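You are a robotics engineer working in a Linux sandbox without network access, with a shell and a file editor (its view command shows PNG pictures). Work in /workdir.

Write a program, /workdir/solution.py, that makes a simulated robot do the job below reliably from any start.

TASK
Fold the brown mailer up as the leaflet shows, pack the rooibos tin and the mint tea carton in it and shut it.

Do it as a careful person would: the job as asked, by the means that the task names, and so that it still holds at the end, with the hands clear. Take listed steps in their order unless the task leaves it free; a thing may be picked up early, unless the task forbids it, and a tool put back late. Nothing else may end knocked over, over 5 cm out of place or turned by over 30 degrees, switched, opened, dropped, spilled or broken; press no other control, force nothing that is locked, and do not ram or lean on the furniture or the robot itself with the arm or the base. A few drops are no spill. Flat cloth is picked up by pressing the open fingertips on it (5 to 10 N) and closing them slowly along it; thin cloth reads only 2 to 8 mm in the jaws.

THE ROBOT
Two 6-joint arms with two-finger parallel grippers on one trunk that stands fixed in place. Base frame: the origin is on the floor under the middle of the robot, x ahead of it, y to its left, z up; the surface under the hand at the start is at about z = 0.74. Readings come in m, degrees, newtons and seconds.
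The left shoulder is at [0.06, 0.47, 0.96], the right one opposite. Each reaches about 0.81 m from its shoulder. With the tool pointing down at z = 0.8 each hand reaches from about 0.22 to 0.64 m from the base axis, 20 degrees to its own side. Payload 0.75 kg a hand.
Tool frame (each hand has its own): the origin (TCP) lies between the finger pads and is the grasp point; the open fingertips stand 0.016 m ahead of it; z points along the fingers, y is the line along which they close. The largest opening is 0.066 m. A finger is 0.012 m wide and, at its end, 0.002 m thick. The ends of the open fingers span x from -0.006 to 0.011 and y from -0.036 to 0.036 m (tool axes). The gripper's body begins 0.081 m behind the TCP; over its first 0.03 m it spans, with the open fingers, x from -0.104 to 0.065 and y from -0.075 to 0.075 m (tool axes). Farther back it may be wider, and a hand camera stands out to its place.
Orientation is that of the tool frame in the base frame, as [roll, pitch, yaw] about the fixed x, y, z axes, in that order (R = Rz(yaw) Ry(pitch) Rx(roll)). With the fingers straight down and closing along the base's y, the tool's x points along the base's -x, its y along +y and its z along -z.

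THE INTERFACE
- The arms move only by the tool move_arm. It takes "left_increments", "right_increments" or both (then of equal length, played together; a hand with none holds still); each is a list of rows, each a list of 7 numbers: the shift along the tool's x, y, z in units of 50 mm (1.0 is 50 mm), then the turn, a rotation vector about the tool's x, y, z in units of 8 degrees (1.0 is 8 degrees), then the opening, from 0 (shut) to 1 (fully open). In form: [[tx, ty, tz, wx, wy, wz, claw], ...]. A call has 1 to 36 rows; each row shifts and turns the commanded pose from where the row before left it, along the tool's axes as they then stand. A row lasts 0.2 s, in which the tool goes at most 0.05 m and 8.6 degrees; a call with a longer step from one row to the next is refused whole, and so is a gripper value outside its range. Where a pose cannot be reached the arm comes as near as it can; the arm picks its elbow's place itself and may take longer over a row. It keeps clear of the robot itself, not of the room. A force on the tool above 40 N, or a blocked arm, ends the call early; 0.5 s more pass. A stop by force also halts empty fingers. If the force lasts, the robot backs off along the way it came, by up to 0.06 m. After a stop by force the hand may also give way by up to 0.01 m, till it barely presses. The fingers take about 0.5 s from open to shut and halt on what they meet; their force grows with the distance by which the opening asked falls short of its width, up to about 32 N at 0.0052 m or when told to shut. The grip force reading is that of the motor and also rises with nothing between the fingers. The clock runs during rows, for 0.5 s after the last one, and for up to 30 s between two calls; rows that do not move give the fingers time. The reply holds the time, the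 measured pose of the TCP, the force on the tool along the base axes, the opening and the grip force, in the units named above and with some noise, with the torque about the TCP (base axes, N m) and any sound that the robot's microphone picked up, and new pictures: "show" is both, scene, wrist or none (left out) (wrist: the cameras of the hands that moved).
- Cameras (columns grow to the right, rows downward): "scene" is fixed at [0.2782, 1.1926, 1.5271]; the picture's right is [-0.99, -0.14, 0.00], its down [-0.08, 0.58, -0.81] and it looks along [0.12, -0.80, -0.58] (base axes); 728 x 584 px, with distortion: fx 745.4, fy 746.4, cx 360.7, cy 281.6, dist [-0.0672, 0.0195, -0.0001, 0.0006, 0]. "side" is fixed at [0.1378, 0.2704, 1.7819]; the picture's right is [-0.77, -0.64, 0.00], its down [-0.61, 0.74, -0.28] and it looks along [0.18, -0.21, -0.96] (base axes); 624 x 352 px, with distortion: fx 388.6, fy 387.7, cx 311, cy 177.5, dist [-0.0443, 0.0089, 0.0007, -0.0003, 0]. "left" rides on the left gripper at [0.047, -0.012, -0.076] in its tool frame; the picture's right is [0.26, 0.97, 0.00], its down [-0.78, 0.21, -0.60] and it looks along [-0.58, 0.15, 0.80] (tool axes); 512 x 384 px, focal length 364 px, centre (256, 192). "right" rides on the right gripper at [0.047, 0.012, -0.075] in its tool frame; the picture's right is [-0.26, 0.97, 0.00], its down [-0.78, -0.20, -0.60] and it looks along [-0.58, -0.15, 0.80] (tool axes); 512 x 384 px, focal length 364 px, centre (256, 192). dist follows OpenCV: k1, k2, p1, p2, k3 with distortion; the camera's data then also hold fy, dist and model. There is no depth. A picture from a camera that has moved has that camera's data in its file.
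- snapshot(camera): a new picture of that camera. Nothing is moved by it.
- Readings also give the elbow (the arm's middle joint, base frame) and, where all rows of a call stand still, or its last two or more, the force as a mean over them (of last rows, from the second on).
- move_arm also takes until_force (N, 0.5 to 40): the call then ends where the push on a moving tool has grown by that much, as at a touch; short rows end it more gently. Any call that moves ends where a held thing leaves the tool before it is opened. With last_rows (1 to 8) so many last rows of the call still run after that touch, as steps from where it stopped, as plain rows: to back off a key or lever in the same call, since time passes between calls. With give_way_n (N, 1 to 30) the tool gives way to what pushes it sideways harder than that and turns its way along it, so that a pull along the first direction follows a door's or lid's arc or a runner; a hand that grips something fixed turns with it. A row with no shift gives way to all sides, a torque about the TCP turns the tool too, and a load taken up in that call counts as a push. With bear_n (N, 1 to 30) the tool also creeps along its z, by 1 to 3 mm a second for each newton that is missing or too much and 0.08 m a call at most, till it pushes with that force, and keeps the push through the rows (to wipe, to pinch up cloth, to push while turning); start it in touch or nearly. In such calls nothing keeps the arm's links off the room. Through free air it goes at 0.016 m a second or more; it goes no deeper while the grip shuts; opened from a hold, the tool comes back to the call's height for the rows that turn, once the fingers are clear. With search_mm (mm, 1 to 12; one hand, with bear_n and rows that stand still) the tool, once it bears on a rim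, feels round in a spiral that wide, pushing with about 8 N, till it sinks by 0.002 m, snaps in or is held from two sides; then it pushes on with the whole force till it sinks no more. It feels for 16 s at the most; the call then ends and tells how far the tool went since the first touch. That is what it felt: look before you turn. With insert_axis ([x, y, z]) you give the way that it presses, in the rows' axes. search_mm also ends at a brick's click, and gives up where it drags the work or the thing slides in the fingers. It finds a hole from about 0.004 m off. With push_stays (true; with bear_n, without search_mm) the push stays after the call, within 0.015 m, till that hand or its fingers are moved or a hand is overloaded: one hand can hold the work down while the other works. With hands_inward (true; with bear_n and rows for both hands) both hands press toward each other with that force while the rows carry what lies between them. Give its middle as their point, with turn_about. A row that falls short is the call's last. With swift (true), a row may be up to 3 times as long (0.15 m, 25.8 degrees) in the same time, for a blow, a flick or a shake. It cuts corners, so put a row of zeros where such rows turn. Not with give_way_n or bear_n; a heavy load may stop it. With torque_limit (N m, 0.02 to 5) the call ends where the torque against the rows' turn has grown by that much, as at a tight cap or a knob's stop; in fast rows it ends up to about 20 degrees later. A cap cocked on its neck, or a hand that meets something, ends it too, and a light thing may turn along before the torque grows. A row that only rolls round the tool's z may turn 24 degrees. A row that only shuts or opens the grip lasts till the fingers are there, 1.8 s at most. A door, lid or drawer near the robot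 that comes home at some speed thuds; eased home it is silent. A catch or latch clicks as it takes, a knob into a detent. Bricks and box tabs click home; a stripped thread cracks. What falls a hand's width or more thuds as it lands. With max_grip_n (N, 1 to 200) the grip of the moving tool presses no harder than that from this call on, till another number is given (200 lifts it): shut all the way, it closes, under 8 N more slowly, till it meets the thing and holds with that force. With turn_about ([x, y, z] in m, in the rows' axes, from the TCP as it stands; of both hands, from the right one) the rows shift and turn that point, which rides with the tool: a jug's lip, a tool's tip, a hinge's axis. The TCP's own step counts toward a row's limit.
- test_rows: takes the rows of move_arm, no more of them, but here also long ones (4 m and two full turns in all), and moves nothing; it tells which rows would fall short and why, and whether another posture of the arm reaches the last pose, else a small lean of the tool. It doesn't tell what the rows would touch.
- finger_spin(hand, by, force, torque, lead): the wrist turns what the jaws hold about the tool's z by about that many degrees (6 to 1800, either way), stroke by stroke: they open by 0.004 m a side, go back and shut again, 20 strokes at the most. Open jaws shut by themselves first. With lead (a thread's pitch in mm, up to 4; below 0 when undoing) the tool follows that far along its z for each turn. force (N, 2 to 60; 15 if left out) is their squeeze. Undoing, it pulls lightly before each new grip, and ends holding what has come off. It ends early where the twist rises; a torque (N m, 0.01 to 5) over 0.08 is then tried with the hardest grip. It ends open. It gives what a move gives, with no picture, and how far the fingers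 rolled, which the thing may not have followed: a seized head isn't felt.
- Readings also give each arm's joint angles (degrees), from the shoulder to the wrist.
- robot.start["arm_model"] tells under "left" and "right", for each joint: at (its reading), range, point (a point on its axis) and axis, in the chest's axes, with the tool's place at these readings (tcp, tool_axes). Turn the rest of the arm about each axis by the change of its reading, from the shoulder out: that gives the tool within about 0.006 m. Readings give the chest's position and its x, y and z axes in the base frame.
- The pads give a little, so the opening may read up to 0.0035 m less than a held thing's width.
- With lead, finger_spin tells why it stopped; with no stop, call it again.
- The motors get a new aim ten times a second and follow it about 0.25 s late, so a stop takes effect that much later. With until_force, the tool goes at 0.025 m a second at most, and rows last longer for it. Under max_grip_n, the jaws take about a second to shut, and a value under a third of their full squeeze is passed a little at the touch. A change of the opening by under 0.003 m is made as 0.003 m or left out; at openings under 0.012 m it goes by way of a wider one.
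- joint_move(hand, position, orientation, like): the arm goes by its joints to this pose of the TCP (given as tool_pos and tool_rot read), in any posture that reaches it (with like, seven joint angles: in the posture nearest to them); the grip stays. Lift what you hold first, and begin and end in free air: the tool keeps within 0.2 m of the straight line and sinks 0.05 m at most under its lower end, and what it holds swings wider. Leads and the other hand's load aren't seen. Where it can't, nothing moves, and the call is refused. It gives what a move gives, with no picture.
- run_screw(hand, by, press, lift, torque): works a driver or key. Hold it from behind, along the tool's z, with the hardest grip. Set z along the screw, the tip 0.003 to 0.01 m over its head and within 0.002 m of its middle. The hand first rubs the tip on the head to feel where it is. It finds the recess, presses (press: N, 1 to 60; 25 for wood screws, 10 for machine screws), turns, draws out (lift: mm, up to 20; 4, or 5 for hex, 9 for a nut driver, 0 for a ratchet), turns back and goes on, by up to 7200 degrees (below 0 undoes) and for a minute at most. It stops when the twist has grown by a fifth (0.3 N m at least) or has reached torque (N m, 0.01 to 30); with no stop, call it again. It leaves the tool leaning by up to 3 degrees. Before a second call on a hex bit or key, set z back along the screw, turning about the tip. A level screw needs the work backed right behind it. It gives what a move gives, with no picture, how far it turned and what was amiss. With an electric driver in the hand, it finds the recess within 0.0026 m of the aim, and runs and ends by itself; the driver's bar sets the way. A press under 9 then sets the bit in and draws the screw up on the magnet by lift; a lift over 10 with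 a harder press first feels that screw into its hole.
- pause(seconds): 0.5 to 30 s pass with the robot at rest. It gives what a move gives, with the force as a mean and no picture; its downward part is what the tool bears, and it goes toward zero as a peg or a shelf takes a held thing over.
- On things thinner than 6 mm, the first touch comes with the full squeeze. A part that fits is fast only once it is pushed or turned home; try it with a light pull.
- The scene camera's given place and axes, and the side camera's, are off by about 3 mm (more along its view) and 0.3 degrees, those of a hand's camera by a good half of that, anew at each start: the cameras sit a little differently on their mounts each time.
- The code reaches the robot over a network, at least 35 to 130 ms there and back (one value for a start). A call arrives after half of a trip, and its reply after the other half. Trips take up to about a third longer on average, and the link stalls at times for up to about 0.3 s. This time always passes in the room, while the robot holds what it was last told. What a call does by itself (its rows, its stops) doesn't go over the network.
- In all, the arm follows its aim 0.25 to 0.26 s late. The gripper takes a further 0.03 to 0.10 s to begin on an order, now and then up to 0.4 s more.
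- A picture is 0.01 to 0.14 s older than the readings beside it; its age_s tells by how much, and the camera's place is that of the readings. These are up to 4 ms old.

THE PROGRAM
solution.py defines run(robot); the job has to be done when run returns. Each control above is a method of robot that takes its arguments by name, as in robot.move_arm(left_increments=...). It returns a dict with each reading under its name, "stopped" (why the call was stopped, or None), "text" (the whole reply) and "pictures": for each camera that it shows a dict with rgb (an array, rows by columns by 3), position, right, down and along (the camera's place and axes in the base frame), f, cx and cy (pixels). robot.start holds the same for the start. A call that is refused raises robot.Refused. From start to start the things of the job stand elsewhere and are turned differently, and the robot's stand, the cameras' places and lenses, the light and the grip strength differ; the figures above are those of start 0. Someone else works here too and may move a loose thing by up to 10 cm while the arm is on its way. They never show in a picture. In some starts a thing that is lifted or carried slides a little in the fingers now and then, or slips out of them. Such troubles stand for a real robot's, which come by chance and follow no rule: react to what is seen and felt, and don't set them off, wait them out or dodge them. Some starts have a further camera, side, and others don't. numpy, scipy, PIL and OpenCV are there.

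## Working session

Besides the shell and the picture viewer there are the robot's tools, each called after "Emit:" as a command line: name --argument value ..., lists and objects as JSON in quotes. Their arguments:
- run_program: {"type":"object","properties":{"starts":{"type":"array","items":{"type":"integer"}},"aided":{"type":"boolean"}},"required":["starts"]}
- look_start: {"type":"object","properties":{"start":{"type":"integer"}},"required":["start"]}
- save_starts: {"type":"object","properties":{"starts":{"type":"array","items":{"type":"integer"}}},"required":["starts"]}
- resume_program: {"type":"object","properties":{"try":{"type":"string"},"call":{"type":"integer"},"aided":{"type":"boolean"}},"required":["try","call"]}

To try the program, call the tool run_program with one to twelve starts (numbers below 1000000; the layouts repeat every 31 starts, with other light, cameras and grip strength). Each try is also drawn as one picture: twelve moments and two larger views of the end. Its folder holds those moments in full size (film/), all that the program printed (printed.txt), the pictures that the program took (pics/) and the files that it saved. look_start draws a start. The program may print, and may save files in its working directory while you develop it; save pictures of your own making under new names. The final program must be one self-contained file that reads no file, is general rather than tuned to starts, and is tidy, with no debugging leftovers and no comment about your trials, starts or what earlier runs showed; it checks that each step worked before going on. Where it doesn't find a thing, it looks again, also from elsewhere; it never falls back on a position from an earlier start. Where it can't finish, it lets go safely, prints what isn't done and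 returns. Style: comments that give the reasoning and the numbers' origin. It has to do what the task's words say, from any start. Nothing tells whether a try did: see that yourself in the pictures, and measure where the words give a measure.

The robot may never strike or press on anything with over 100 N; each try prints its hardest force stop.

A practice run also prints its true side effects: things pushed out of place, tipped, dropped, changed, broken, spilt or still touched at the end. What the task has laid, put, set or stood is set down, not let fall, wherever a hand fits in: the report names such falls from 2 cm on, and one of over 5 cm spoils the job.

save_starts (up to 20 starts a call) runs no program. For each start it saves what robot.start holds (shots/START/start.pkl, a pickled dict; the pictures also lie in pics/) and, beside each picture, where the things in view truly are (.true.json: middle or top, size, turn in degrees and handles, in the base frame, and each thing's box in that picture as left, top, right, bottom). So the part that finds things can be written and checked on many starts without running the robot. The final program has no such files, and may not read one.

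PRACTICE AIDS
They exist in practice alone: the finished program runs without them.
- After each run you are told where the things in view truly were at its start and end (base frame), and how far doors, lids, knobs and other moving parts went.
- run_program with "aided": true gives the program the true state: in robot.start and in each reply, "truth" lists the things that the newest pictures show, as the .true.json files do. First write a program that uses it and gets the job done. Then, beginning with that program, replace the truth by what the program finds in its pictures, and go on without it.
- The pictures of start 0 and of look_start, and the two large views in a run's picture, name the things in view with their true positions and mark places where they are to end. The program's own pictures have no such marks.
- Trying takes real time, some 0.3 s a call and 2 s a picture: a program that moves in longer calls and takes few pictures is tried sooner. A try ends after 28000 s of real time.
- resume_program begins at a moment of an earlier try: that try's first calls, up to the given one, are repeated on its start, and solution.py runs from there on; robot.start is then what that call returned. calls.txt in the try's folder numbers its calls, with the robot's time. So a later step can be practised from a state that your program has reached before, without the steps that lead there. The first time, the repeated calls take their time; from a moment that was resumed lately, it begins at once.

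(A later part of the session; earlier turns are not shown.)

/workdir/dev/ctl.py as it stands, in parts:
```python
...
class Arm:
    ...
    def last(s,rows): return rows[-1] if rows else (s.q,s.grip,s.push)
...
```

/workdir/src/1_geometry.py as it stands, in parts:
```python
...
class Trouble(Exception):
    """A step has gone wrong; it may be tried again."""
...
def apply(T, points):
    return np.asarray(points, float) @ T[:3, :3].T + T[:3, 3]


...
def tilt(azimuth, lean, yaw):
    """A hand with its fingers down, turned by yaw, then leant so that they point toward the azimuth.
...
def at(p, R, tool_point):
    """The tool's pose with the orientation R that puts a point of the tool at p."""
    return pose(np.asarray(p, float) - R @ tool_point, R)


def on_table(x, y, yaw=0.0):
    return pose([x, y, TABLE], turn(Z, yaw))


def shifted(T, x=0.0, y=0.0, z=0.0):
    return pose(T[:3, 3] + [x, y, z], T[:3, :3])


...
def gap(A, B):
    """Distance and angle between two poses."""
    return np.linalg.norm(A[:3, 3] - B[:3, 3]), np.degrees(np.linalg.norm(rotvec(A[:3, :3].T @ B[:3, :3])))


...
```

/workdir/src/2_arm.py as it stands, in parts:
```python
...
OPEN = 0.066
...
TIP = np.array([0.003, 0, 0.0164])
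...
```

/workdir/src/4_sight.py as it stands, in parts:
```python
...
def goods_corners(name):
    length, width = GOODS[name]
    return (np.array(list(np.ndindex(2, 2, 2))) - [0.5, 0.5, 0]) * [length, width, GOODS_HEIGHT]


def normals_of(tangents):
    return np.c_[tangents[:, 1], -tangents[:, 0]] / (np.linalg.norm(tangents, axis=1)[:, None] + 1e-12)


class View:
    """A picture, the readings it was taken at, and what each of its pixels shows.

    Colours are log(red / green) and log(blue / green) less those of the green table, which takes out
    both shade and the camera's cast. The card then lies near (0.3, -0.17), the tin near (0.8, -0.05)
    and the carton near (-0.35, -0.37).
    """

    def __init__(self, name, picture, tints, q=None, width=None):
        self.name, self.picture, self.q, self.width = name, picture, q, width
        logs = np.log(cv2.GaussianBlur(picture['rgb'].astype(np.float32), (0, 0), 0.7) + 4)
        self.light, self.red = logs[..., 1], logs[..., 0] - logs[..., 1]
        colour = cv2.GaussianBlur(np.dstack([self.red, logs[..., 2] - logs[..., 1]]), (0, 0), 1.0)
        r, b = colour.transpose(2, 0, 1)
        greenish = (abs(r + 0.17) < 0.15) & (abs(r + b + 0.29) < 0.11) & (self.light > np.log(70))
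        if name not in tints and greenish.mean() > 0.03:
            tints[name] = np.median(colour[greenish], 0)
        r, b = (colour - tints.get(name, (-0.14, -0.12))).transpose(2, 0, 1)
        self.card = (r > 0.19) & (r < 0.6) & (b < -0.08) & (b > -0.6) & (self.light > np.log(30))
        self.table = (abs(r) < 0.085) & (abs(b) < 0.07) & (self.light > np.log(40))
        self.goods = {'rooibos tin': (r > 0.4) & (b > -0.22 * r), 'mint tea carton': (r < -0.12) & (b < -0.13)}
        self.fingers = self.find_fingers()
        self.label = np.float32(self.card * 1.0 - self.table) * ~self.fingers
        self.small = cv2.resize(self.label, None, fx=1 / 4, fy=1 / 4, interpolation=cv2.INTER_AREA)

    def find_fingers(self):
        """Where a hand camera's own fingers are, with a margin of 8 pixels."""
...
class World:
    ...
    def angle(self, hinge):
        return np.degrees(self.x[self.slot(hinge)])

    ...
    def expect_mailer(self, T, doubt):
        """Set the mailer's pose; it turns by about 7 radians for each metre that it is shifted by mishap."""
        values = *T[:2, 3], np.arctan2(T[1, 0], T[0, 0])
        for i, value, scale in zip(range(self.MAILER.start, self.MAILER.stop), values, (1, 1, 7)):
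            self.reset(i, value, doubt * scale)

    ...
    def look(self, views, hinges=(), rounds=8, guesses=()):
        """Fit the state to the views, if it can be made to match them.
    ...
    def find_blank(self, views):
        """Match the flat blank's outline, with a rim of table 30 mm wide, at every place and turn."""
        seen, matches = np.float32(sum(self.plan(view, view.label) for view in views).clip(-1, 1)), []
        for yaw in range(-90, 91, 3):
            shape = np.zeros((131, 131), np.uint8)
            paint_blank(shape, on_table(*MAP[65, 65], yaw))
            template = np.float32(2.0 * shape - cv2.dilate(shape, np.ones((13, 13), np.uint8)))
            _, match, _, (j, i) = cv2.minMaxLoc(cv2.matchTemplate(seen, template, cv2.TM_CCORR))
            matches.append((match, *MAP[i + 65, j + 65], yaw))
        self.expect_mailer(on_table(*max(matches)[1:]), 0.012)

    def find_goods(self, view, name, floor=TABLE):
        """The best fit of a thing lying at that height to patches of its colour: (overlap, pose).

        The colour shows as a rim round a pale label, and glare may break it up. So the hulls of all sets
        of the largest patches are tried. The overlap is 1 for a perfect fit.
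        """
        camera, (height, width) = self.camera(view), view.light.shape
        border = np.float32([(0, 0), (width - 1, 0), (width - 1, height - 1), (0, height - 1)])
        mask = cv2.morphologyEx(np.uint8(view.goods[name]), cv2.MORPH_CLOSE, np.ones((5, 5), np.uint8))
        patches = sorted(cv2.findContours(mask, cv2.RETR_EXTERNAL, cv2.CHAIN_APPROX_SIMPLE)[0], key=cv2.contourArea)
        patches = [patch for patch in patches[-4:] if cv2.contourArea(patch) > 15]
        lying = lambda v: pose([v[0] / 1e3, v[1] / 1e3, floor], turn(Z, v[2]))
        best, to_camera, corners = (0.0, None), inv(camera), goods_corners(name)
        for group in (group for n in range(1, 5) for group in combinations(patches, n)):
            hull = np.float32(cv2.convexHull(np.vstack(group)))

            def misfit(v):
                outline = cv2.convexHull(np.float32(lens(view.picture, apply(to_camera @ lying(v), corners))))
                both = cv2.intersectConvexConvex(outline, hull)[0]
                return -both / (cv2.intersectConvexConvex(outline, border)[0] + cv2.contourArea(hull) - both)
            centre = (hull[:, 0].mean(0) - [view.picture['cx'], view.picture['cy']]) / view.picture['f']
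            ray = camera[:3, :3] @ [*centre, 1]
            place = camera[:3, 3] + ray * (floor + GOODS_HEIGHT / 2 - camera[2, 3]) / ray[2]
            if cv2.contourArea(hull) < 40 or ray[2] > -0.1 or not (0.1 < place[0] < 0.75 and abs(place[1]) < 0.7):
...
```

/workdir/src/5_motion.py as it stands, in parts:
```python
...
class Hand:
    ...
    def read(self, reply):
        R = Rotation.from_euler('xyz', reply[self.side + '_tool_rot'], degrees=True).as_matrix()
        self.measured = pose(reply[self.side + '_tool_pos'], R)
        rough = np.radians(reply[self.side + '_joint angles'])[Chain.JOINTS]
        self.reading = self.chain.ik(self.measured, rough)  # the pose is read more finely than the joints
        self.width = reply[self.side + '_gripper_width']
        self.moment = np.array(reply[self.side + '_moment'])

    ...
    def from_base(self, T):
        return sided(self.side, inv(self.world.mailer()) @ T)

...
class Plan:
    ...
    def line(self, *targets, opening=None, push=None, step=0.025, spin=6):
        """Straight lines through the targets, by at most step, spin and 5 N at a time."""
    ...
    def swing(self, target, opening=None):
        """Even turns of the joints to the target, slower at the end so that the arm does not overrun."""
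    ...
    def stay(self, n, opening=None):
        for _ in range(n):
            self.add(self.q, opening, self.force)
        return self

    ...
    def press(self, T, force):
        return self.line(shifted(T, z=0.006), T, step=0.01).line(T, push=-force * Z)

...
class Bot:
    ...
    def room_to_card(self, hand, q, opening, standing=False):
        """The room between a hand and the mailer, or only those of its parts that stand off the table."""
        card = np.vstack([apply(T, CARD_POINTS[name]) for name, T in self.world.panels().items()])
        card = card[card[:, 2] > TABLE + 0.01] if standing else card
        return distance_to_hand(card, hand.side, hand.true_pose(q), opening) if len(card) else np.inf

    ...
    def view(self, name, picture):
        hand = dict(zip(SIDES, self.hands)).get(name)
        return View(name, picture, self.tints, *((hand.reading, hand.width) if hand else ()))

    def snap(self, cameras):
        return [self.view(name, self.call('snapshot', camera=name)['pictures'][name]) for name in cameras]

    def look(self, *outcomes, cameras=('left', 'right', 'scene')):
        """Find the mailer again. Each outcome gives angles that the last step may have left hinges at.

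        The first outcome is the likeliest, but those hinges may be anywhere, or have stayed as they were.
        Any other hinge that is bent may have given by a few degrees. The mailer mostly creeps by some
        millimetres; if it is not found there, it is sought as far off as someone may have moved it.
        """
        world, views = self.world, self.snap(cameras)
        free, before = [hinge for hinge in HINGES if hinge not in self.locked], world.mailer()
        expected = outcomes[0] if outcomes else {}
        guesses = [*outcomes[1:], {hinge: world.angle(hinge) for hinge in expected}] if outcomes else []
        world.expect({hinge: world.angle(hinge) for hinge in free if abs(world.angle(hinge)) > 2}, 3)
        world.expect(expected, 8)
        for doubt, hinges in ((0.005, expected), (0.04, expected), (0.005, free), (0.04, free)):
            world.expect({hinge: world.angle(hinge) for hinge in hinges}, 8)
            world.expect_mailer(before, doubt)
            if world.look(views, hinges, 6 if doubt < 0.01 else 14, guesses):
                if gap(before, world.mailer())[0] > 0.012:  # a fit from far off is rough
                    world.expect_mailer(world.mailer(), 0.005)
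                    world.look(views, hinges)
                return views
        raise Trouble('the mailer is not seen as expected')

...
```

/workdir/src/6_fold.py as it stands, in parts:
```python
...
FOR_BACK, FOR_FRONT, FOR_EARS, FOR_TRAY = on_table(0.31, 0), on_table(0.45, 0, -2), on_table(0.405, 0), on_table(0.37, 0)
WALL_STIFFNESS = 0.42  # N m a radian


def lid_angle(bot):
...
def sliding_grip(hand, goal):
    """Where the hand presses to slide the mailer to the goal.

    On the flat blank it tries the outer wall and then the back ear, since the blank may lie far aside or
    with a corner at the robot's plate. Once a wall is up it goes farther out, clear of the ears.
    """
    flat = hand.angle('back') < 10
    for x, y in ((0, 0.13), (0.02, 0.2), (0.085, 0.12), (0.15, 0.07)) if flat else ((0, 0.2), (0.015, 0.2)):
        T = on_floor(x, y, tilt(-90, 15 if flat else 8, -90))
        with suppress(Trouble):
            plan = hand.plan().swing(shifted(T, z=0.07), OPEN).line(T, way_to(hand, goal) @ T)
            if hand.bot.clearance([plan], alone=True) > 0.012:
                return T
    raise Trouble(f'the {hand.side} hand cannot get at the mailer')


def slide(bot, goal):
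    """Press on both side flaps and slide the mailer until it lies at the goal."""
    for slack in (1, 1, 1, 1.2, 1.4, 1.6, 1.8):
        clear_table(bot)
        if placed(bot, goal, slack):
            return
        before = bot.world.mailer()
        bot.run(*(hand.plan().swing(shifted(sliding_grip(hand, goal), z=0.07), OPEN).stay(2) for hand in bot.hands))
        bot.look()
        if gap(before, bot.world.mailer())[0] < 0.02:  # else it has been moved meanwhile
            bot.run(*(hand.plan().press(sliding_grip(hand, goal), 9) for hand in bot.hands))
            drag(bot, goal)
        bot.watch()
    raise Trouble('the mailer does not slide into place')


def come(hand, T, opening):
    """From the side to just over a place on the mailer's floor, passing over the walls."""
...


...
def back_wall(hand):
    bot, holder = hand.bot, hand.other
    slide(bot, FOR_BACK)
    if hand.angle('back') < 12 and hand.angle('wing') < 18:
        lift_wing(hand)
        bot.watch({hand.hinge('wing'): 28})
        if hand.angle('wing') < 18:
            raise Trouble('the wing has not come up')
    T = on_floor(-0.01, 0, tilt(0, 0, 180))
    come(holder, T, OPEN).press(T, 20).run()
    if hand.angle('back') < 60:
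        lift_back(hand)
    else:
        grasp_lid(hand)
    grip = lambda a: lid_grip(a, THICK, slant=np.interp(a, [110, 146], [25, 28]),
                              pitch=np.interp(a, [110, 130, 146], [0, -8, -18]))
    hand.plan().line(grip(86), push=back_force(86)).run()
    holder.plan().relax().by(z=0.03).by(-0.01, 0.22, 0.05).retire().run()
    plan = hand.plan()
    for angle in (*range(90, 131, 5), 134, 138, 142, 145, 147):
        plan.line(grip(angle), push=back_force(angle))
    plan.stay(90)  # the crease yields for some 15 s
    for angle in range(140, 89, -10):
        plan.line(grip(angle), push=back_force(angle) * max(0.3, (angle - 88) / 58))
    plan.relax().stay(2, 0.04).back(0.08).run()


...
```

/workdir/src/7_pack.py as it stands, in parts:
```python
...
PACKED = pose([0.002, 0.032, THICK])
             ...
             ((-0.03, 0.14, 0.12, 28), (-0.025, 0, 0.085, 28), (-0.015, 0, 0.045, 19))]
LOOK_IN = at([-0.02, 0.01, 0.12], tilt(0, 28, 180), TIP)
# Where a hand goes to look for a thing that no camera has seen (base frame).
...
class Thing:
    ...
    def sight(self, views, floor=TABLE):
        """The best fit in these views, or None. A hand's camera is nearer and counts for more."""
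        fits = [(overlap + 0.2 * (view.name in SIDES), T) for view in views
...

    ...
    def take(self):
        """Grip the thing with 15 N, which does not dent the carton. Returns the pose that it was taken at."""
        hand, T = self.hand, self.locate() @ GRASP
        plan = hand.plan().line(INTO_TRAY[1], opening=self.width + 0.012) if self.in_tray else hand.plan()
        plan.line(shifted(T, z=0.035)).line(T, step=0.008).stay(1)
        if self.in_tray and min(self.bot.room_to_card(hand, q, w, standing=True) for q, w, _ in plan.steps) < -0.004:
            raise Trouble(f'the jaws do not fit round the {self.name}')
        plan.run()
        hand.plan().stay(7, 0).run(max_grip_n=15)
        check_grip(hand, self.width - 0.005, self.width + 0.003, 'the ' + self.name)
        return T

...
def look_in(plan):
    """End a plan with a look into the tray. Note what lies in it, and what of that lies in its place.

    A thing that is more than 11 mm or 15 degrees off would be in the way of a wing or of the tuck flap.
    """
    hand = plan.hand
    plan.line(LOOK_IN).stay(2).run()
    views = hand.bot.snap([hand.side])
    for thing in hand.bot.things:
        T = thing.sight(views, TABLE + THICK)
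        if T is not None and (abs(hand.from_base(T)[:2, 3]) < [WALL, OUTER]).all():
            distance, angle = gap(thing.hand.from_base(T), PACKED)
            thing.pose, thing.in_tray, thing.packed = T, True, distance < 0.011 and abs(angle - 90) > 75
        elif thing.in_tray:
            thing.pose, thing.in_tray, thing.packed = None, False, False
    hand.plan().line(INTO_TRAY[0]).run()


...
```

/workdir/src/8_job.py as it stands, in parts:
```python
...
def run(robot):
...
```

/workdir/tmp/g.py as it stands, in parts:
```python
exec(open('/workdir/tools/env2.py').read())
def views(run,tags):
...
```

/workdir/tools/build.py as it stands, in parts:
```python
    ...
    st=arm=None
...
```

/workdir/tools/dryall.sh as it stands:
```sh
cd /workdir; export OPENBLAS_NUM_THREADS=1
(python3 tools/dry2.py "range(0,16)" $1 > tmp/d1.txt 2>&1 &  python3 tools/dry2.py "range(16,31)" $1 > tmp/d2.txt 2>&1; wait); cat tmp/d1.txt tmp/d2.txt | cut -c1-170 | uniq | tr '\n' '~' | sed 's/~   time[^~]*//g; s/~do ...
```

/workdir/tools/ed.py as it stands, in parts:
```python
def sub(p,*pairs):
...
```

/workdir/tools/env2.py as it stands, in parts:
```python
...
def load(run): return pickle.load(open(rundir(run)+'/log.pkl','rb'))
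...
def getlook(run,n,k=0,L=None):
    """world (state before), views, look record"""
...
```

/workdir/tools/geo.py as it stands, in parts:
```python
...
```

```bash
cd /workdir && cat tools/ed.py && cat > /tmp/e1.py <<'EOF'
import sys; sys.path.insert(0,'/workdir/tools')
from ed import *
sub('/workdir/src/4_sight.py',
("""    both shade and the camera's cast. The card then lies near (0.3, -0.17), the tin near (0.8, -0.05)
    and the carton near (-0.35, -0.37).""",
"""    both shade and the camera's cast. The card then lies near (0.3, -0.17), the tin near (0.8, -0.05),
    the carton near (-0.35, -0.37) and their pale labels near (0.16, 0.05)."""),
("""        self.fingers = self.find_fingers()
        self.label = np.float32(self.card * 1.0 - self.table) * ~self.fingers
        self.small = cv2.resize(self.label,""",
"""        self.pale = (abs(r - 0.17) < 0.09) & (abs(b - 0.06) < 0.1) & (self.light > np.log(110))
        self.fingers = self.find_fingers()
        self.votes = np.float32(self.card * 1.0 - self.table) * ~self.fingers
        self.small = cv2.resize(self.votes,"""),
("self.plan(view, view.label)","self.plan(view, view.votes)"),
("""def normals_of(""",
'''def patches(mask):
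    """The convex hulls of a mask's patches, the largest last."""
    mask = cv2.morphologyEx(np.uint8(mask), cv2.MORPH_CLOSE, np.ones((5, 5), np.uint8))
    outlines = sorted(cv2.findContours(mask, cv2.RETR_EXTERNAL, cv2.CHAIN_APPROX_SIMPLE)[0], key=cv2.contourArea)
    return [np.float32(cv2.convexHull(outline)) for outline in outlines if cv2.contourArea(outline) > 15]


def normals_of('''),
("""        The colour shows as a rim round a pale label, and glare may break it up. So the hulls of all sets
        of the largest patches are tried. The overlap is 1 for a perfect fit.
""","""        The colour shows as a rim round a pale label, and glare may wash parts of it out. So all sets of the
        largest patches are tried, each with the label that it partly encloses. A perfect overlap is 1.
"""),
("""        mask = cv2.morphologyEx(np.uint8(view.goods[name]), cv2.MORPH_CLOSE, np.ones((5, 5), np.uint8))
        patches = sorted(cv2.findContours(mask, cv2.RETR_EXTERNAL, cv2.CHAIN_APPROX_SIMPLE)[0], key=cv2.contourArea)
        patches = [patch for patch in patches[-4:] if cv2.contourArea(patch) > 15]
""","""        rims, labels = patches(view.goods[name])[-4:], patches(view.pale)
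"""),
("""combinations(patches, n)):
            hull = np.float32(cv2.convexHull(np.vstack(group)))
""","""combinations(rims, n)):
            hull = cv2.convexHull(np.vstack(group))
            hull = cv2.convexHull(np.vstack([hull] + [
                label for label in labels if cv2.intersectConvexConvex(label, hull)[0] > 0.25 * cv2.contourArea(label)]))
"""))
sub('/workdir/src/6_fold.py',
("plan = hand.plan().swing(shifted(T, z=0.07), OPEN).line(T, way_to","plan = hand.plan().swing(shifted(T, z=0.07), SLIDING).line(T, way_to"),
("swing(shifted(sliding_grip(hand, goal), z=0.07), OPEN).stay(2) for hand in bot.hands))","swing(shifted(sliding_grip(hand, goal), z=0.07), SLIDING).stay(2) for hand in bot.hands))"),
("""WALL_STIFFNESS = 0.42  # N m a radian
""","""WALL_STIFFNESS = 0.42  # N m a radian
SLIDING = 0.03  # an opening at which both fingertips stay on one flap, clear of the slits beside it
"""),
("""    come(holder, T, OPEN).press(T, 20).run()
    if hand.angle('back') < 60:""","""    come(holder, T, OPEN).press(T, 17).run()
    if hand.angle('back') < 60:"""))
sub('/workdir/src/7_pack.py',
("LOOK_IN = at([-0.02, 0.01, 0.12], tilt(0, 28, 180), TIP)","LOOK_IN = at([-0.02, 0.01, 0.16], tilt(0, 28, 180), TIP)"),
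("""    A thing that is more than 11 mm or 15 degrees off would be in the way of a wing or of the tuck flap.
""","""    A thing has to keep to its own half, and 8 mm from the walls that a wing or the tuck flap slides down.
"""),
("""            distance, angle = gap(thing.hand.from_base(T), PACKED)
            thing.pose, thing.in_tray, thing.packed = T, True, distance < 0.011 and abs(angle - 90) > 75
""","""            x, y, _ = apply(thing.hand.from_base(T), goods_corners(thing.name)).T
            thing.pose, thing.in_tray, thing.packed = T, True, x.min() > -0.05 and -0.004 < y.min() < y.max() < 0.073
"""),
("""        plan.line(shifted(T, z=0.035)).line(T, step=0.008).stay(1)
        if self.in_tray and min(self.bot.room_to_card(hand, q, w, standing=True) for q, w, _ in plan.steps) < -0.004:
            raise Trouble(f'the jaws do not fit round the {self.name}')
        plan.run()
""","""        plan.line(shifted(T, z=0.03), step=0.015).stay(1).run()
        expected, self.pose = self.pose, self.sight(self.bot.snap([hand.side]))
        if self.pose is None or gap(self.pose, expected)[0] > 0.02:
            raise Trouble(f'the {self.name} is no longer under the hand')
        plan = hand.plan().line(T, step=0.008).stay(1)
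        if self.in_tray and self.bot.room_to_card(hand, plan.q, plan.opening, standing=True) < -0.004:
            raise Trouble(f'the jaws do not fit round the {self.name}')
        plan.run()
"""))
EOF
python3 /tmp/e1.py; grep -rn "\.label\b" tools dev tmp/*.py | head; python3 tmp/g.py look_in 087 2>&1 | awk 'NR%5==2'; python3 tmp/g.py locate 087 2>&1
```

```text
def sub(p,*pairs):
    p='/workdir/'+p; s=open(p).read()
    for a,b in pairs:
        assert s.count(a)==1,(p,a,s.count(a)); s=s.replace(a,b)
    open(p,'w').write(s)
def cut(p,first,upto,new):
    p='/workdir/'+p; s=open(p).read(); assert s.count(first)==1,(first,s.count(first)); a=s.index(first); b=s.index(upto,a+1) if upto else len(s)
    open(p,'w').write(s[:a]+new+s[b:])
dev/sight.py:70:        s.label=s.card.astype(np.float32)-s.green
dev/sight.py:123:        labels=[cv2.resize(v.label,None,fx=1/scale,fy=1/scale,interpolation=cv2.INTER_AREA)*~s.hand_mask(v,scale) for v in views]
dev/sight.py:214:        return cv2.remap(v.label*~s.hand_mask(v),u[...,0],u[...,1],cv2.INTER_LINEAR)
tmp/a4.py:9:        im=cv2.remap(v.pic['rgb'][...,::-1].copy(),u[...,0],u[...,1],cv2.INTER_LINEAR); lab=cv2.remap(v.label,u[...,0],u[...,1],cv2.INTER_NEAREST)
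087_start11 299 r  rooi 0.86 err -2.1 0.1 3 mint 0.93 err 30.5 1.2 1
087_start13 253 l  rooi 0.93 err 3.7 -3.2 -1
087_start13 306 r  rooi 0.86 err 0.0 1.3 3 mint 0.93 err 25.2 -0.6 -1
087_start15 302 r  rooi 0.89 err -3.1 2.7 2 mint 0.92 err 24.3 3.6 1
087_start16 282 r  rooi 0.88 err -5.1 2.6 3 mint 0.92 err 22.5 3.0 1
087_start17 276 r  rooi 0.87 err -7.6 2.2 3 mint 0.95 err 20.1 2.4 0
087_start19 253 r  rooi 0.88 err -10.3 3.7 3 mint 0.91 err 10.3 3.0 1
087_start20 271 r  rooi 0.89 err -7.5 -0.1 1 mint 0.93 err 33.0 0.7 2
087_start22 249 r  rooi 0.89 err -0.5 1.6 2 mint 0.91 err 35.4 1.4 1
087_start24 241 l  rooi 0.89 err -1.8 -2.4 -1
087_start25 266 r  rooi 0.92 err -0.7 0.3 0 mint 0.94 err 33.8 2.2 0
087_start27 332 l  rooi 0.94 err 2.3 1.0 1
087_start27 385 r  rooi 0.91 err 0.3 4.4 1 mint 0.92 err 31.7 4.1 1
087_start11 28 r  mint 0.98 err 3.2 2.1 -1
087_start11 30 r  mint 0.98 err 3.2 1.7 -0
087_start11 274 l  rooi 0.96 err 7.7 1.5 -1
087_start11 290 r  mint 0.99 err 4.5 1.2 0
087_start13 28 l  rooi 0.98 err 5.8 -3.4 -1
087_start13 30 l  rooi 0.98 err 5.7 -3.2 -1
087_start13 43 r  mint 0.98 err 1.8 -1.4 -0
087_start13 45 r  mint 0.98 err 2.0 -1.1 -0
087_start13 245 l  rooi 0.97 err 5.7 -2.4 -0
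087_start13 260 r  mint 0.98 err 1.0 -2.6 -0
087_start14 28 r  mint 0.98 err -2.9 -4.3 -1
087_start14 30 r  mint 0.98 err -3.0 -4.2 -1
087_start15 28 l  rooi 0.97 err -1.6 -0.1 -0
087_start15 30 l  rooi 0.97 err -1.9 0.1 -0
087_start15 252 l  rooi 0.96 err -1.5 -0.2 -0
087_start15 267 r  mint 0.99 err 0.2 1.6 -0
087_start16 28 l  rooi 0.98 err 0.3 -1.5 0
087_start16 30 l  rooi 0.98 err 0.6 -1.6 0
087_start16 241 l  rooi 0.97 err 0.6 -0.8 0
087_start16 257 r  mint 0.98 err -0.1 -1.1 -0
087_start17 28 l  rooi 0.98 err -1.6 -1.7 -1
087_start17 30 l  rooi 0.98 err -1.9 -2.0 -0
087_start17 43 r  mint 0.98 err -2.5 0.7 -0
087_start17 45 r  mint 0.98 err -2.3 0.7 -0
087_start17 244 l  rooi 0.97 err -1.9 -0.4 0
087_start17 260 r  mint 0.99 err -2.1 0.3 -0
087_start19 28 l  rooi 0.98 err -4.1 -1.3 -0
087_start19 30 l  rooi 0.98 err -4.4 -1.2 -0
087_start19 229 l  rooi 0.97 err -4.3 -2.7 0
087_start19 245 r  mint 0.99 err -0.5 1.8 -0
087_start20 28 r  mint 0.98 err -2.3 1.0 0
087_start20 30 r  mint 0.98 err -2.6 0.8 0
087_start20 240 l  rooi 0.96 err -4.6 -0.8 0
087_start20 255 r  mint 0.99 err -2.3 2.4 0
087_start22 28 l  rooi 0.98 err 5.4 -2.8 0
087_start22 30 l  rooi 0.98 err 5.5 -2.6 0
087_start22 224 l  rooi 0.98 err 6.0 -2.9 0
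087_start22 240 r  mint 0.98 err 4.8 -1.1 0
087_start24 28 r  mint 0.98 err -3.1 -0.4 0
087_start24 30 r  mint 0.98 err -3.0 -0.1 0
087_start24 42 r  mint 0.89 err -2.3 -0.8 0
087_start24 44 r  mint 0.97 err -3.5 -0.4 0
087_start24 232 l  rooi 0.97 err -1.4 -2.0 1
087_start24 248 r  mint 0.97 err -2.7 -0.2 0
087_start25 28 r  mint 0.98 err -2.0 -0.4 -1
087_start25 30 r  mint 0.98 err -1.9 0.0 -0
087_start25 241 l  rooi 0.96 err 4.3 -2.1 -1
087_start25 257 r  mint 0.95 err -2.7 1.0 -0
087_start27 28 l  rooi 0.98 err 2.0 1.2 1
087_start27 30 l  rooi 0.98 err 2.1 1.1 1
087_start27 41 l  rooi 0.98 err 2.3 0.9 0
087_start27 43 l  rooi 0.98 err 2.1 0.8 1
087_start27 59 l  rooi 0.98 err 1.4 0.8 0
087_start27 65 r  mint 0.98 err 4.2 2.8 -0
087_start27 67 r  mint 0.97 err 4.2 2.6 -0
087_start27 323 l  rooi 0.98 err 1.4 0.1 0
087_start27 339 r  mint 0.99 err 2.7 3.1 -0Traceback (most recent call last):
  File "/tmp/e1.py", line 3, in <module>
    sub('/workdir/src/4_sight.py',
    ~~~^^^^^^^^^^^^^^^^^^^^^^^^^^^
    ("""    both shade and the camera's cast. The card then lies near (0.3, -0.17), the tin near (0.8, -0.05)
    ^^^^^^^^^^^^^^^^^^^^^^^^^^^^^^^^^^^^^^^^^^^^^^^^^^^^^^^^^^^^^^^^^^^^^^^^^^^^^^^^^^^^^^^^^^^^^^^^^^^^^^^^^
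    ...<35 lines>...
                    label for label in labels if cv2.intersectConvexConvex(label, hull)[0] > 0.25 * cv2.contourArea(label)]))
                    ^^^^^^^^^^^^^^^^^^^^^^^^^^^^^^^^^^^^^^^^^^^^^^^^^^^^^^^^^^^^^^^^^^^^^^^^^^^^^^^^^^^^^^^^^^^^^^^^^^^^^^^^^
    """))
    ^^^^^
  File "/workdir/tools/ed.py", line 2, in sub
    p='/workdir/'+p; s=open(p).read()
                       ~~~~^^^
FileNotFoundError: [Errno 2] No such file or directory: '/workdir//workdir/src/4_sight.py'
```

```bash
cd /workdir && python3 tmp/g.py locate,seek,survey 087 > tmp/base.txt 2>&1; sed -i "s#'/workdir/src/#'src/#" /tmp/e1.py && python3 /tmp/e1.py && python3 tmp/g.py look_in 087 2>&1 | awk 'NR%4==2'; python3 tmp/g.py locate,seek,survey 087 > tmp/new.txt 2>&1; diff tmp/base.txt tmp/new.txt | head -60
```

```text
087_start11 299 r  rooi 0.86 err -2.1 0.1 3 mint 0.93 err 9.6 1.7 -2
087_start11 336 r  rooi 0.86 err -2.2 1.0 3 mint 0.93 err 10.1 1.5 -2
087_start13 286 r  rooi 0.88 err 0.2 1.2 2 mint 0.95 err 10.7 -0.0 -1
087_start15 275 r  rooi 0.89 err -3.1 2.0 2 mint 0.94 err 5.7 3.7 -1
087_start15 312 r  rooi 0.88 err -3.4 2.3 2 mint 0.95 err 4.7 3.3 -0
087_start16 282 r  rooi 0.88 err -5.1 2.6 3 mint 0.94 err 5.7 2.9 -1
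087_start17 269 r  rooi 0.89 err -7.1 2.7 2 mint 0.94 err 3.9 2.4 -1
087_start17 306 r  rooi 0.90 err -6.1 1.1 1 mint 0.94 err 3.7 2.2 -1
087_start19 269 r  rooi 0.88 err -9.9 3.9 3 mint 0.93 err -4.7 3.8 0
087_start20 281 r  rooi 0.89 err -7.0 -0.4 2 mint 0.93 err -0.3 1.0 -1
087_start22 249 r  rooi 0.89 err -0.5 1.6 2 mint 0.93 err 11.4 1.2 -1
087_start22 286 r  rooi 0.88 err -0.7 0.8 3 mint 0.94 err 11.2 0.9 -1
087_start24 273 r  rooi 0.84 err -5.8 2.2 7 mint 0.93 err -1.3 1.1 0
087_start25 283 r  rooi 0.90 err -0.7 0.0 1 mint 0.95 err 3.9 1.3 -2
087_start27 348 r  rooi 0.88 err -1.0 2.8 3 mint 0.93 err 6.2 4.6 -2
087_start27 385 r  rooi 0.91 err 0.3 4.4 1 mint 0.94 err 6.0 4.1 -1
10c10
< 087_start11 14 r  mint 0.53 err -20.5 -8.4 -23
---
> 087_start11 14 r  mint 0.80 err -16.3 -7.1 -24
12c12
< 087_start11 17 r  mint 0.78 err 1.4 0.4 -0
---
> 087_start11 17 r  mint 1.00 err 1.5 0.4 -1
32c32
< 087_start13 17 r  mint 0.85 err 46.7 -8.5 -0
---
> 087_start13 17 r  mint 0.99 err 46.8 -8.6 -0
37,38c37,38
< 087_start13 28 l  rooi 0.98 err 5.8 -3.4 -1
< 087_start13 30 l  rooi 0.98 err 5.7 -3.2 -1
---
> 087_start13 28 l  rooi 0.97 err 5.2 -3.0 -1
> 087_start13 30 l  rooi 0.97 err 5.4 -2.8 -1
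41c41
< 087_start13 245 l  rooi 0.97 err 5.7 -2.4 -0
---
> 087_start13 245 l  rooi 0.98 err 5.7 -2.3 -0
91c91
< 087_start16 16 l  rooi 0.77 err 0.7 -0.9 0
---
> 087_start16 16 l  rooi 0.99 err 0.7 -0.9 0
110c110
< 087_start17 14 r  mint 0.74 err -5.1 -0.3 -11
---
> 087_start17 14 r  mint 0.77 err -5.7 -0.6 -11
112c112
< 087_start17 17 r  mint 0.59 err 28.7 16.5 -21
---
> 087_start17 17 r  mint 0.99 err -3.1 1.6 -1
161c161
< 087_start20 240 l  rooi 0.96 err -4.6 -0.8 0
---
> 087_start20 240 l  rooi 0.98 err -4.6 -0.8 0
201c201
< 087_start24 42 r  mint 0.89 err -2.3 -0.8 0
---
> 087_start24 42 r  mint 0.97 err -2.3 -0.8 0
229c229
< 087_start27 7 l  rooi 0.98 err 1.3 3.5 1
---
> 087_start27 7 l  rooi 1.00 err 1.3 3.5 1
```

```bash
cd /workdir && cat > tmp/refind.py <<'EOF'
exec(open('/workdir/tools/env2.py').read())
rng=np.random.default_rng(int(sys.argv[1]))
for run in sys.argv[2:]:
    L=load(run); ns=[l['n'] for l in L if 'looks' in l and 'watch' in l['tag']]
    for n in ns[1:22:4]:
        W,V,lk=getlook(run,n,L=L)
        nxt=[l for l in L if l['n']>n][0]; x0=nxt['x'].copy(); P0=W.P.copy()
        if len(V)<3: continue
        out=f'{run} {n} '
        for d in (0.1,0.16):
          for doubt in (0.04,0.08):
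            a=rng.uniform(0,6.28); W.x=x0.copy(); W.P=P0.copy()
            T=on_table(x0[36]+d*np.cos(a),x0[37]+d*np.sin(a),np.degrees(x0[38])+rng.uniform(-15,15))
            W.expect_mailer(T,doubt); t=time.time(); ok=W.look(V,(),14)
            e=np.linalg.norm(W.x[36:38]-x0[36:38])
            out+=f'| d{d} s{doubt} {"ok" if ok else "FAIL"} {e*1e3:3.0f} {time.time()-t:.0f}s '
        print(out,flush=True)
EOF
(python3 tmp/refind.py 0 087_start24 087_start11 > tmp/r1.txt 2>&1 &) ; python3 tmp/refind.py 1 087_start19 087_start22; sleep 5; cat tmp/r1.txt
```

```text
087_start19 41 | d0.1 s0.04 ok   0 5s | d0.1 s0.08 ok   0 4s | d0.16 s0.04 ok   0 4s | d0.16 s0.08 ok   0 4s 
087_start19 85 | d0.1 s0.04 ok   0 3s | d0.1 s0.08 ok   0 5s | d0.16 s0.04 ok   0 3s | d0.16 s0.08 ok   0 5s 
087_start19 131 | d0.1 s0.04 ok   0 4s | d0.1 s0.08 ok   0 3s | d0.16 s0.04 ok   0 3s | d0.16 s0.08 ok   0 4s 
087_start19 198 | d0.1 s0.04 ok   0 5s | d0.1 s0.08 ok   0 3s | d0.16 s0.04 ok   0 3s | d0.16 s0.08 ok   0 3s 
087_start19 274 | d0.1 s0.04 ok   0 4s | d0.1 s0.08 ok   0 3s | d0.16 s0.04 ok   0 3s | d0.16 s0.08 ok   0 3s 
087_start19 313 | d0.1 s0.04 ok   0 3s | d0.1 s0.08 ok   0 5s | d0.16 s0.04 ok   0 4s | d0.16 s0.08 ok   0 3s 
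087_start22 41 | d0.1 s0.04 ok   0 4s | d0.1 s0.08 ok   0 4s | d0.16 s0.04 ok   0 4s | d0.16 s0.08 ok   0 5s 
087_start22 85 | d0.1 s0.04 ok   0 4s | d0.1 s0.08 ok   0 3s | d0.16 s0.04 ok   0 3s | d0.16 s0.08 ok   0 3s 
087_start22 131 | d0.1 s0.04 ok   0 4s | d0.1 s0.08 ok   0 4s | d0.16 s0.04 ok   0 4s | d0.16 s0.08 ok   0 4s 
087_start22 196 | d0.1 s0.04 ok   0 4s | d0.1 s0.08 ok   0 3s | d0.16 s0.04 ok   0 3s | d0.16 s0.08 ok   0 3s 
087_start22 264 | d0.1 s0.04 ok   0 3s | d0.1 s0.08 ok   0 3s | d0.16 s0.04 FAIL 160 3s | d0.16 s0.08 ok   0 3s 
087_start24 40 | d0.1 s0.04 ok   0 4s | d0.1 s0.08 ok   0 4s | d0.16 s0.04 ok   0 4s | d0.16 s0.08 ok   0 4s 
087_start24 78 | d0.1 s0.04 ok   0 3s | d0.1 s0.08 ok   0 5s | d0.16 s0.04 ok   0 4s | d0.16 s0.08 ok   0 6s 
087_start24 128 | d0.1 s0.04 ok   0 3s | d0.1 s0.08 ok   0 4s | d0.16 s0.04 ok   0 4s | d0.16 s0.08 ok   0 3s 
087_start24 175 | d0.1 s0.04 ok   0 3s | d0.1 s0.08 ok   0 4s | d0.16 s0.04 ok   0 4s | d0.16 s0.08 ok   0 3s 
087_start24 262 | d0.1 s0.04 ok   0 4s | d0.1 s0.08 ok   0 3s | d0.16 s0.04 ok   0 3s | d0.16 s0.08 ok   0 3s 
087_start24 306 | d0.1 s0.04 ok   0 3s | d0.1 s0.08 ok   0 5s | d0.16 s0.04 ok   0 4s | d0.16 s0.08 ok   0 3s 
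087_start11 41 | d0.1 s0.04 ok   0 5s | d0.1 s0.08 ok   0 5s | d0.16 s0.04 ok   0 4s | d0.16 s0.08 ok   0 5s 
087_start11 85 | d0.1 s0.04 ok   0 3s | d0.1 s0.08 ok   0 3s | d0.16 s0.04 ok   0 3s | d0.16 s0.08 ok   0 3s 
087_start11 129 | d0.1 s0.04 ok   0 4s | d0.1 s0.08 ok   0 4s | d0.16 s0.04 ok   0 5s | d0.16 s0.08 ok   0 4s 
087_start11 176 | d0.1 s0.04 ok   0 3s | d0.1 s0.08 ok   0 3s | d0.16 s0.04 ok   0 3s | d0.16 s0.08 ok   0 3s 
087_start11 242 | d0.1 s0.04 ok   0 3s | d0.1 s0.08 ok   0 3s | d0.16 s0.04 ok   0 3s | d0.16 s0.08 ok   0 3s 
```

```bash
cd /workdir && python3 - <<'EOF'
import sys; sys.path.insert(0,'/workdir/tools')
from ed import *
sub('src/5_motion.py',("(0.005, free), (0.04, free))","(0.005, free), (0.08, free))"))
EOF
sh tools/dryall.sh r | grep -v OK | tail; python3 tools/build.py; cat tools/dry2.py | head -80
```

```text
start 14 mint -> [ 0.395 -0.4  ] -180
start 17 tin -> [0.265 0.295] 180 mint -> [ 0.46  -0.325] -180
plate 30 table 46 j5     roll_side:414/side_wall:466 r 52 q 62 35 103 -60 38 -67 |q5| 10 jump 16 room 16 clr 5 card 1000
start 20 mint -> [ 0.26  -0.285] -180
start 21 tin -> [0.265 0.29 ] 180 mint -> [ 0.46 -0.33] -180
start 22 tin -> [0.465 0.325] 180
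start 25 mint -> [ 0.265 -0.315] -180
start 26 tin -> [0.61  0.205] 0
start 27 tin -> [0.265 0.32 ] 180 mint -> [ 0.475 -0.32 ] 0
start 28 tin -> [0.38 0.4 ] 180 mint -> [ 0.48 -0.32] -180
# dry run of src against a perfect fake robot. usage: dry2.py starts [v]
exec(open('/workdir/tools/env2.py').read())
import inspect
VERB='v' in sys.argv; LIM=.014 if 'c' in sys.argv else .003; SW=np.full(MAP.shape[:2],1.); CUR={}
def tag():
    return '/'.join(f'{f.function}:{f.lineno}' for f in inspect.stack()[2:5] if f.function not in ('run','attempt','<lambda>','<module>','frun'))
def frun(s,*plans,carrying=False,**kw):
    c=s.clearance(plans); t=tag()
    if c<-.002: raise Trouble(f'collide {t} {c*1e3:.0f}')
    CUR['time']+=.2*max(len(p.steps) for p in plans)+.7
    for p in plans:
        h=p.hand; Q=np.degrees([x[0] for x in p.steps]); jump=np.abs(np.diff(np.vstack([np.degrees(h.q),Q]),axis=0)).max(); room=min(h.chain.room(x[0]) for x in p.steps)
        card=min(s.room_to_card(h,q,w,True) for q,w,_ in p.steps) if VERB else 1
        if not any(k in t for k in ('take','carry','set_down','park','locate','move:','draw_out')):
            for q,w,_ in p.steps:
                P=apply(h.true_pose(q),hand_points(h.side,w)); np.minimum.at(SW,cells(P),P[:,2]-TABLE)
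        h.commands(p.steps); h.reading=h.q.copy(); h.width=max(h.opening,.008); h.measured=h.chain.fk(h.q); h.moment=np.zeros(3)
        P=[apply(h.true_pose(q),hand_points(h.side,w)) for q,w,_ in p.steps]; pl=min(map(distance_to_plate,P)); tb=min(x[:BODY_POINTS,2].min() for x in P)-TABLE
        J=np.degrees([np.minimum(x[0]-h.chain.limits[:,0],h.chain.limits[:,1]-x[0]) for x in p.steps]).min(0).argmin()
        if VERB or c<LIM or jump>16 or room<LIM*700: print(f'plate {pl*1e3:.0f} table {tb*1e3:.0f} j{J}','   ',t,h.side[0],len(p.steps),'q',*Q[-1].round().astype(int),'|q5| %.0f jump %.0f room %.0f clr %.0f card %.0f'%(np.abs(Q[:,4]).min(),jump,room,c*1e3,min(card,1)*1e3))
    return 2
Bot.run=frun; Bot.snap=lambda s,c:[]
RNG=np.random.default_rng(int(time.time()*1e3)%9999)
def flook(s,*o,cameras=None):
    s.world.expect(o[0] if o else {}); CUR['pics']+=3
    if 'r' in sys.argv and cameras is None:
        for x in (FOR_BACK,FOR_FRONT,FOR_EARS,FOR_TRAY):
            if placed(s,x,1.5) and not any(t.in_tray for t in s.things):
                k=1.19 if max(abs(h.angle('outer')) for h in s.hands)>15 else .99; u=RNG.choice([-1,1],3)*k*[.006,.008,2.5]
                s.world.expect_mailer(x@pose([u[0],u[1],0],turn(Z,u[2])),.001); break
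    if 'm' in sys.argv and o and RNG.random()<.3:
        a=RNG.uniform(0,7); T=s.world.mailer(); x=np.clip(T[0,3]+.1*np.cos(a),.29,.5); s.world.expect_mailer(on_table(x,T[1,3]+.1*np.sin(a),RNG.uniform(-15,15)),.001); print('  moved',list(o[0])[0],s.world.x[36:39].round(2))
Bot.look=flook; Thing.follow=lambda s,v:None; check_grip=lambda *a:None
Thing.sight=lambda s,views,floor=TABLE: s.pose if s.pose is not None else CUR[s.name]
_find=World.find_blank; World.find_blank=lambda s,v:_find(s,v) if v else None
_look=World.look; World.look=lambda s,v,*a:True if not v else _look(s,v,*a)
_survey=survey
def survey(bot):
    try: _survey(bot)
    except Trouble as e:
        if 'clearly' not in str(e): raise
    bot.world.map_table([bot.view(n,p) for n,p in bot.robot.start['pictures'].items()])
    if 'r' in sys.argv:
        for side in SIDES: bot.world.x[World.OFFSETS[side]]=np.radians(RNG.uniform(-1,1,6)*[2,1.1,1.1,4.5,4.5,4.5])
    for t,h in zip(bot.things,bot.hands): t.hand=h; t.pose=CUR[t.name]
    if not VERB: bot.world.bare=cv2.morphologyEx(np.uint8(bot.world.bare),cv2.MORPH_CLOSE,np.ones((3,3)))>0
_sd=Thing.set_down
def sd(s,T): _sd(s,T); CUR[s.name]=s.pose; print('  ',s.name,'->',s.pose[:2,3].round(3),round(np.degrees(np.arctan2(s.pose[1,0],s.pose[0,0])))) if s.bot.world.angle('back')<10 else 0
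Thing.set_down=sd
_do=Thing.draw_out
def do(s,*a): _do(s,*a); CUR[s.name]=s.pose; print('  ',s.name,'drawn')
Thing.draw_out=do
_reach=Plan.reaching
def reach(s,T,q):
    try: return _reach(s,T,q)
    except Trouble as e: raise Trouble(f'{e} {tag()} box {s.hand.world.x[36:39].round(3)} q {np.degrees(q-s.hand.offsets).round()}')
Plan.reaching=reach
if len(sys.argv)>1:
  for k in eval(sys.argv[1]):
    T=truth(k); print('start',k); CUR.update(time=0,pics=0)
    for n in GOODS: CUR[n]=on_table(*T[n]['centre'][:2],T[n]['yaw'])
    class R: start=start(k); Refused=KeyError
    run(R); print('   time',round(CUR['time']),'pics',CUR['pics'],flush=True)
  np.save('/workdir/tmp/swept.npy',SW)
```

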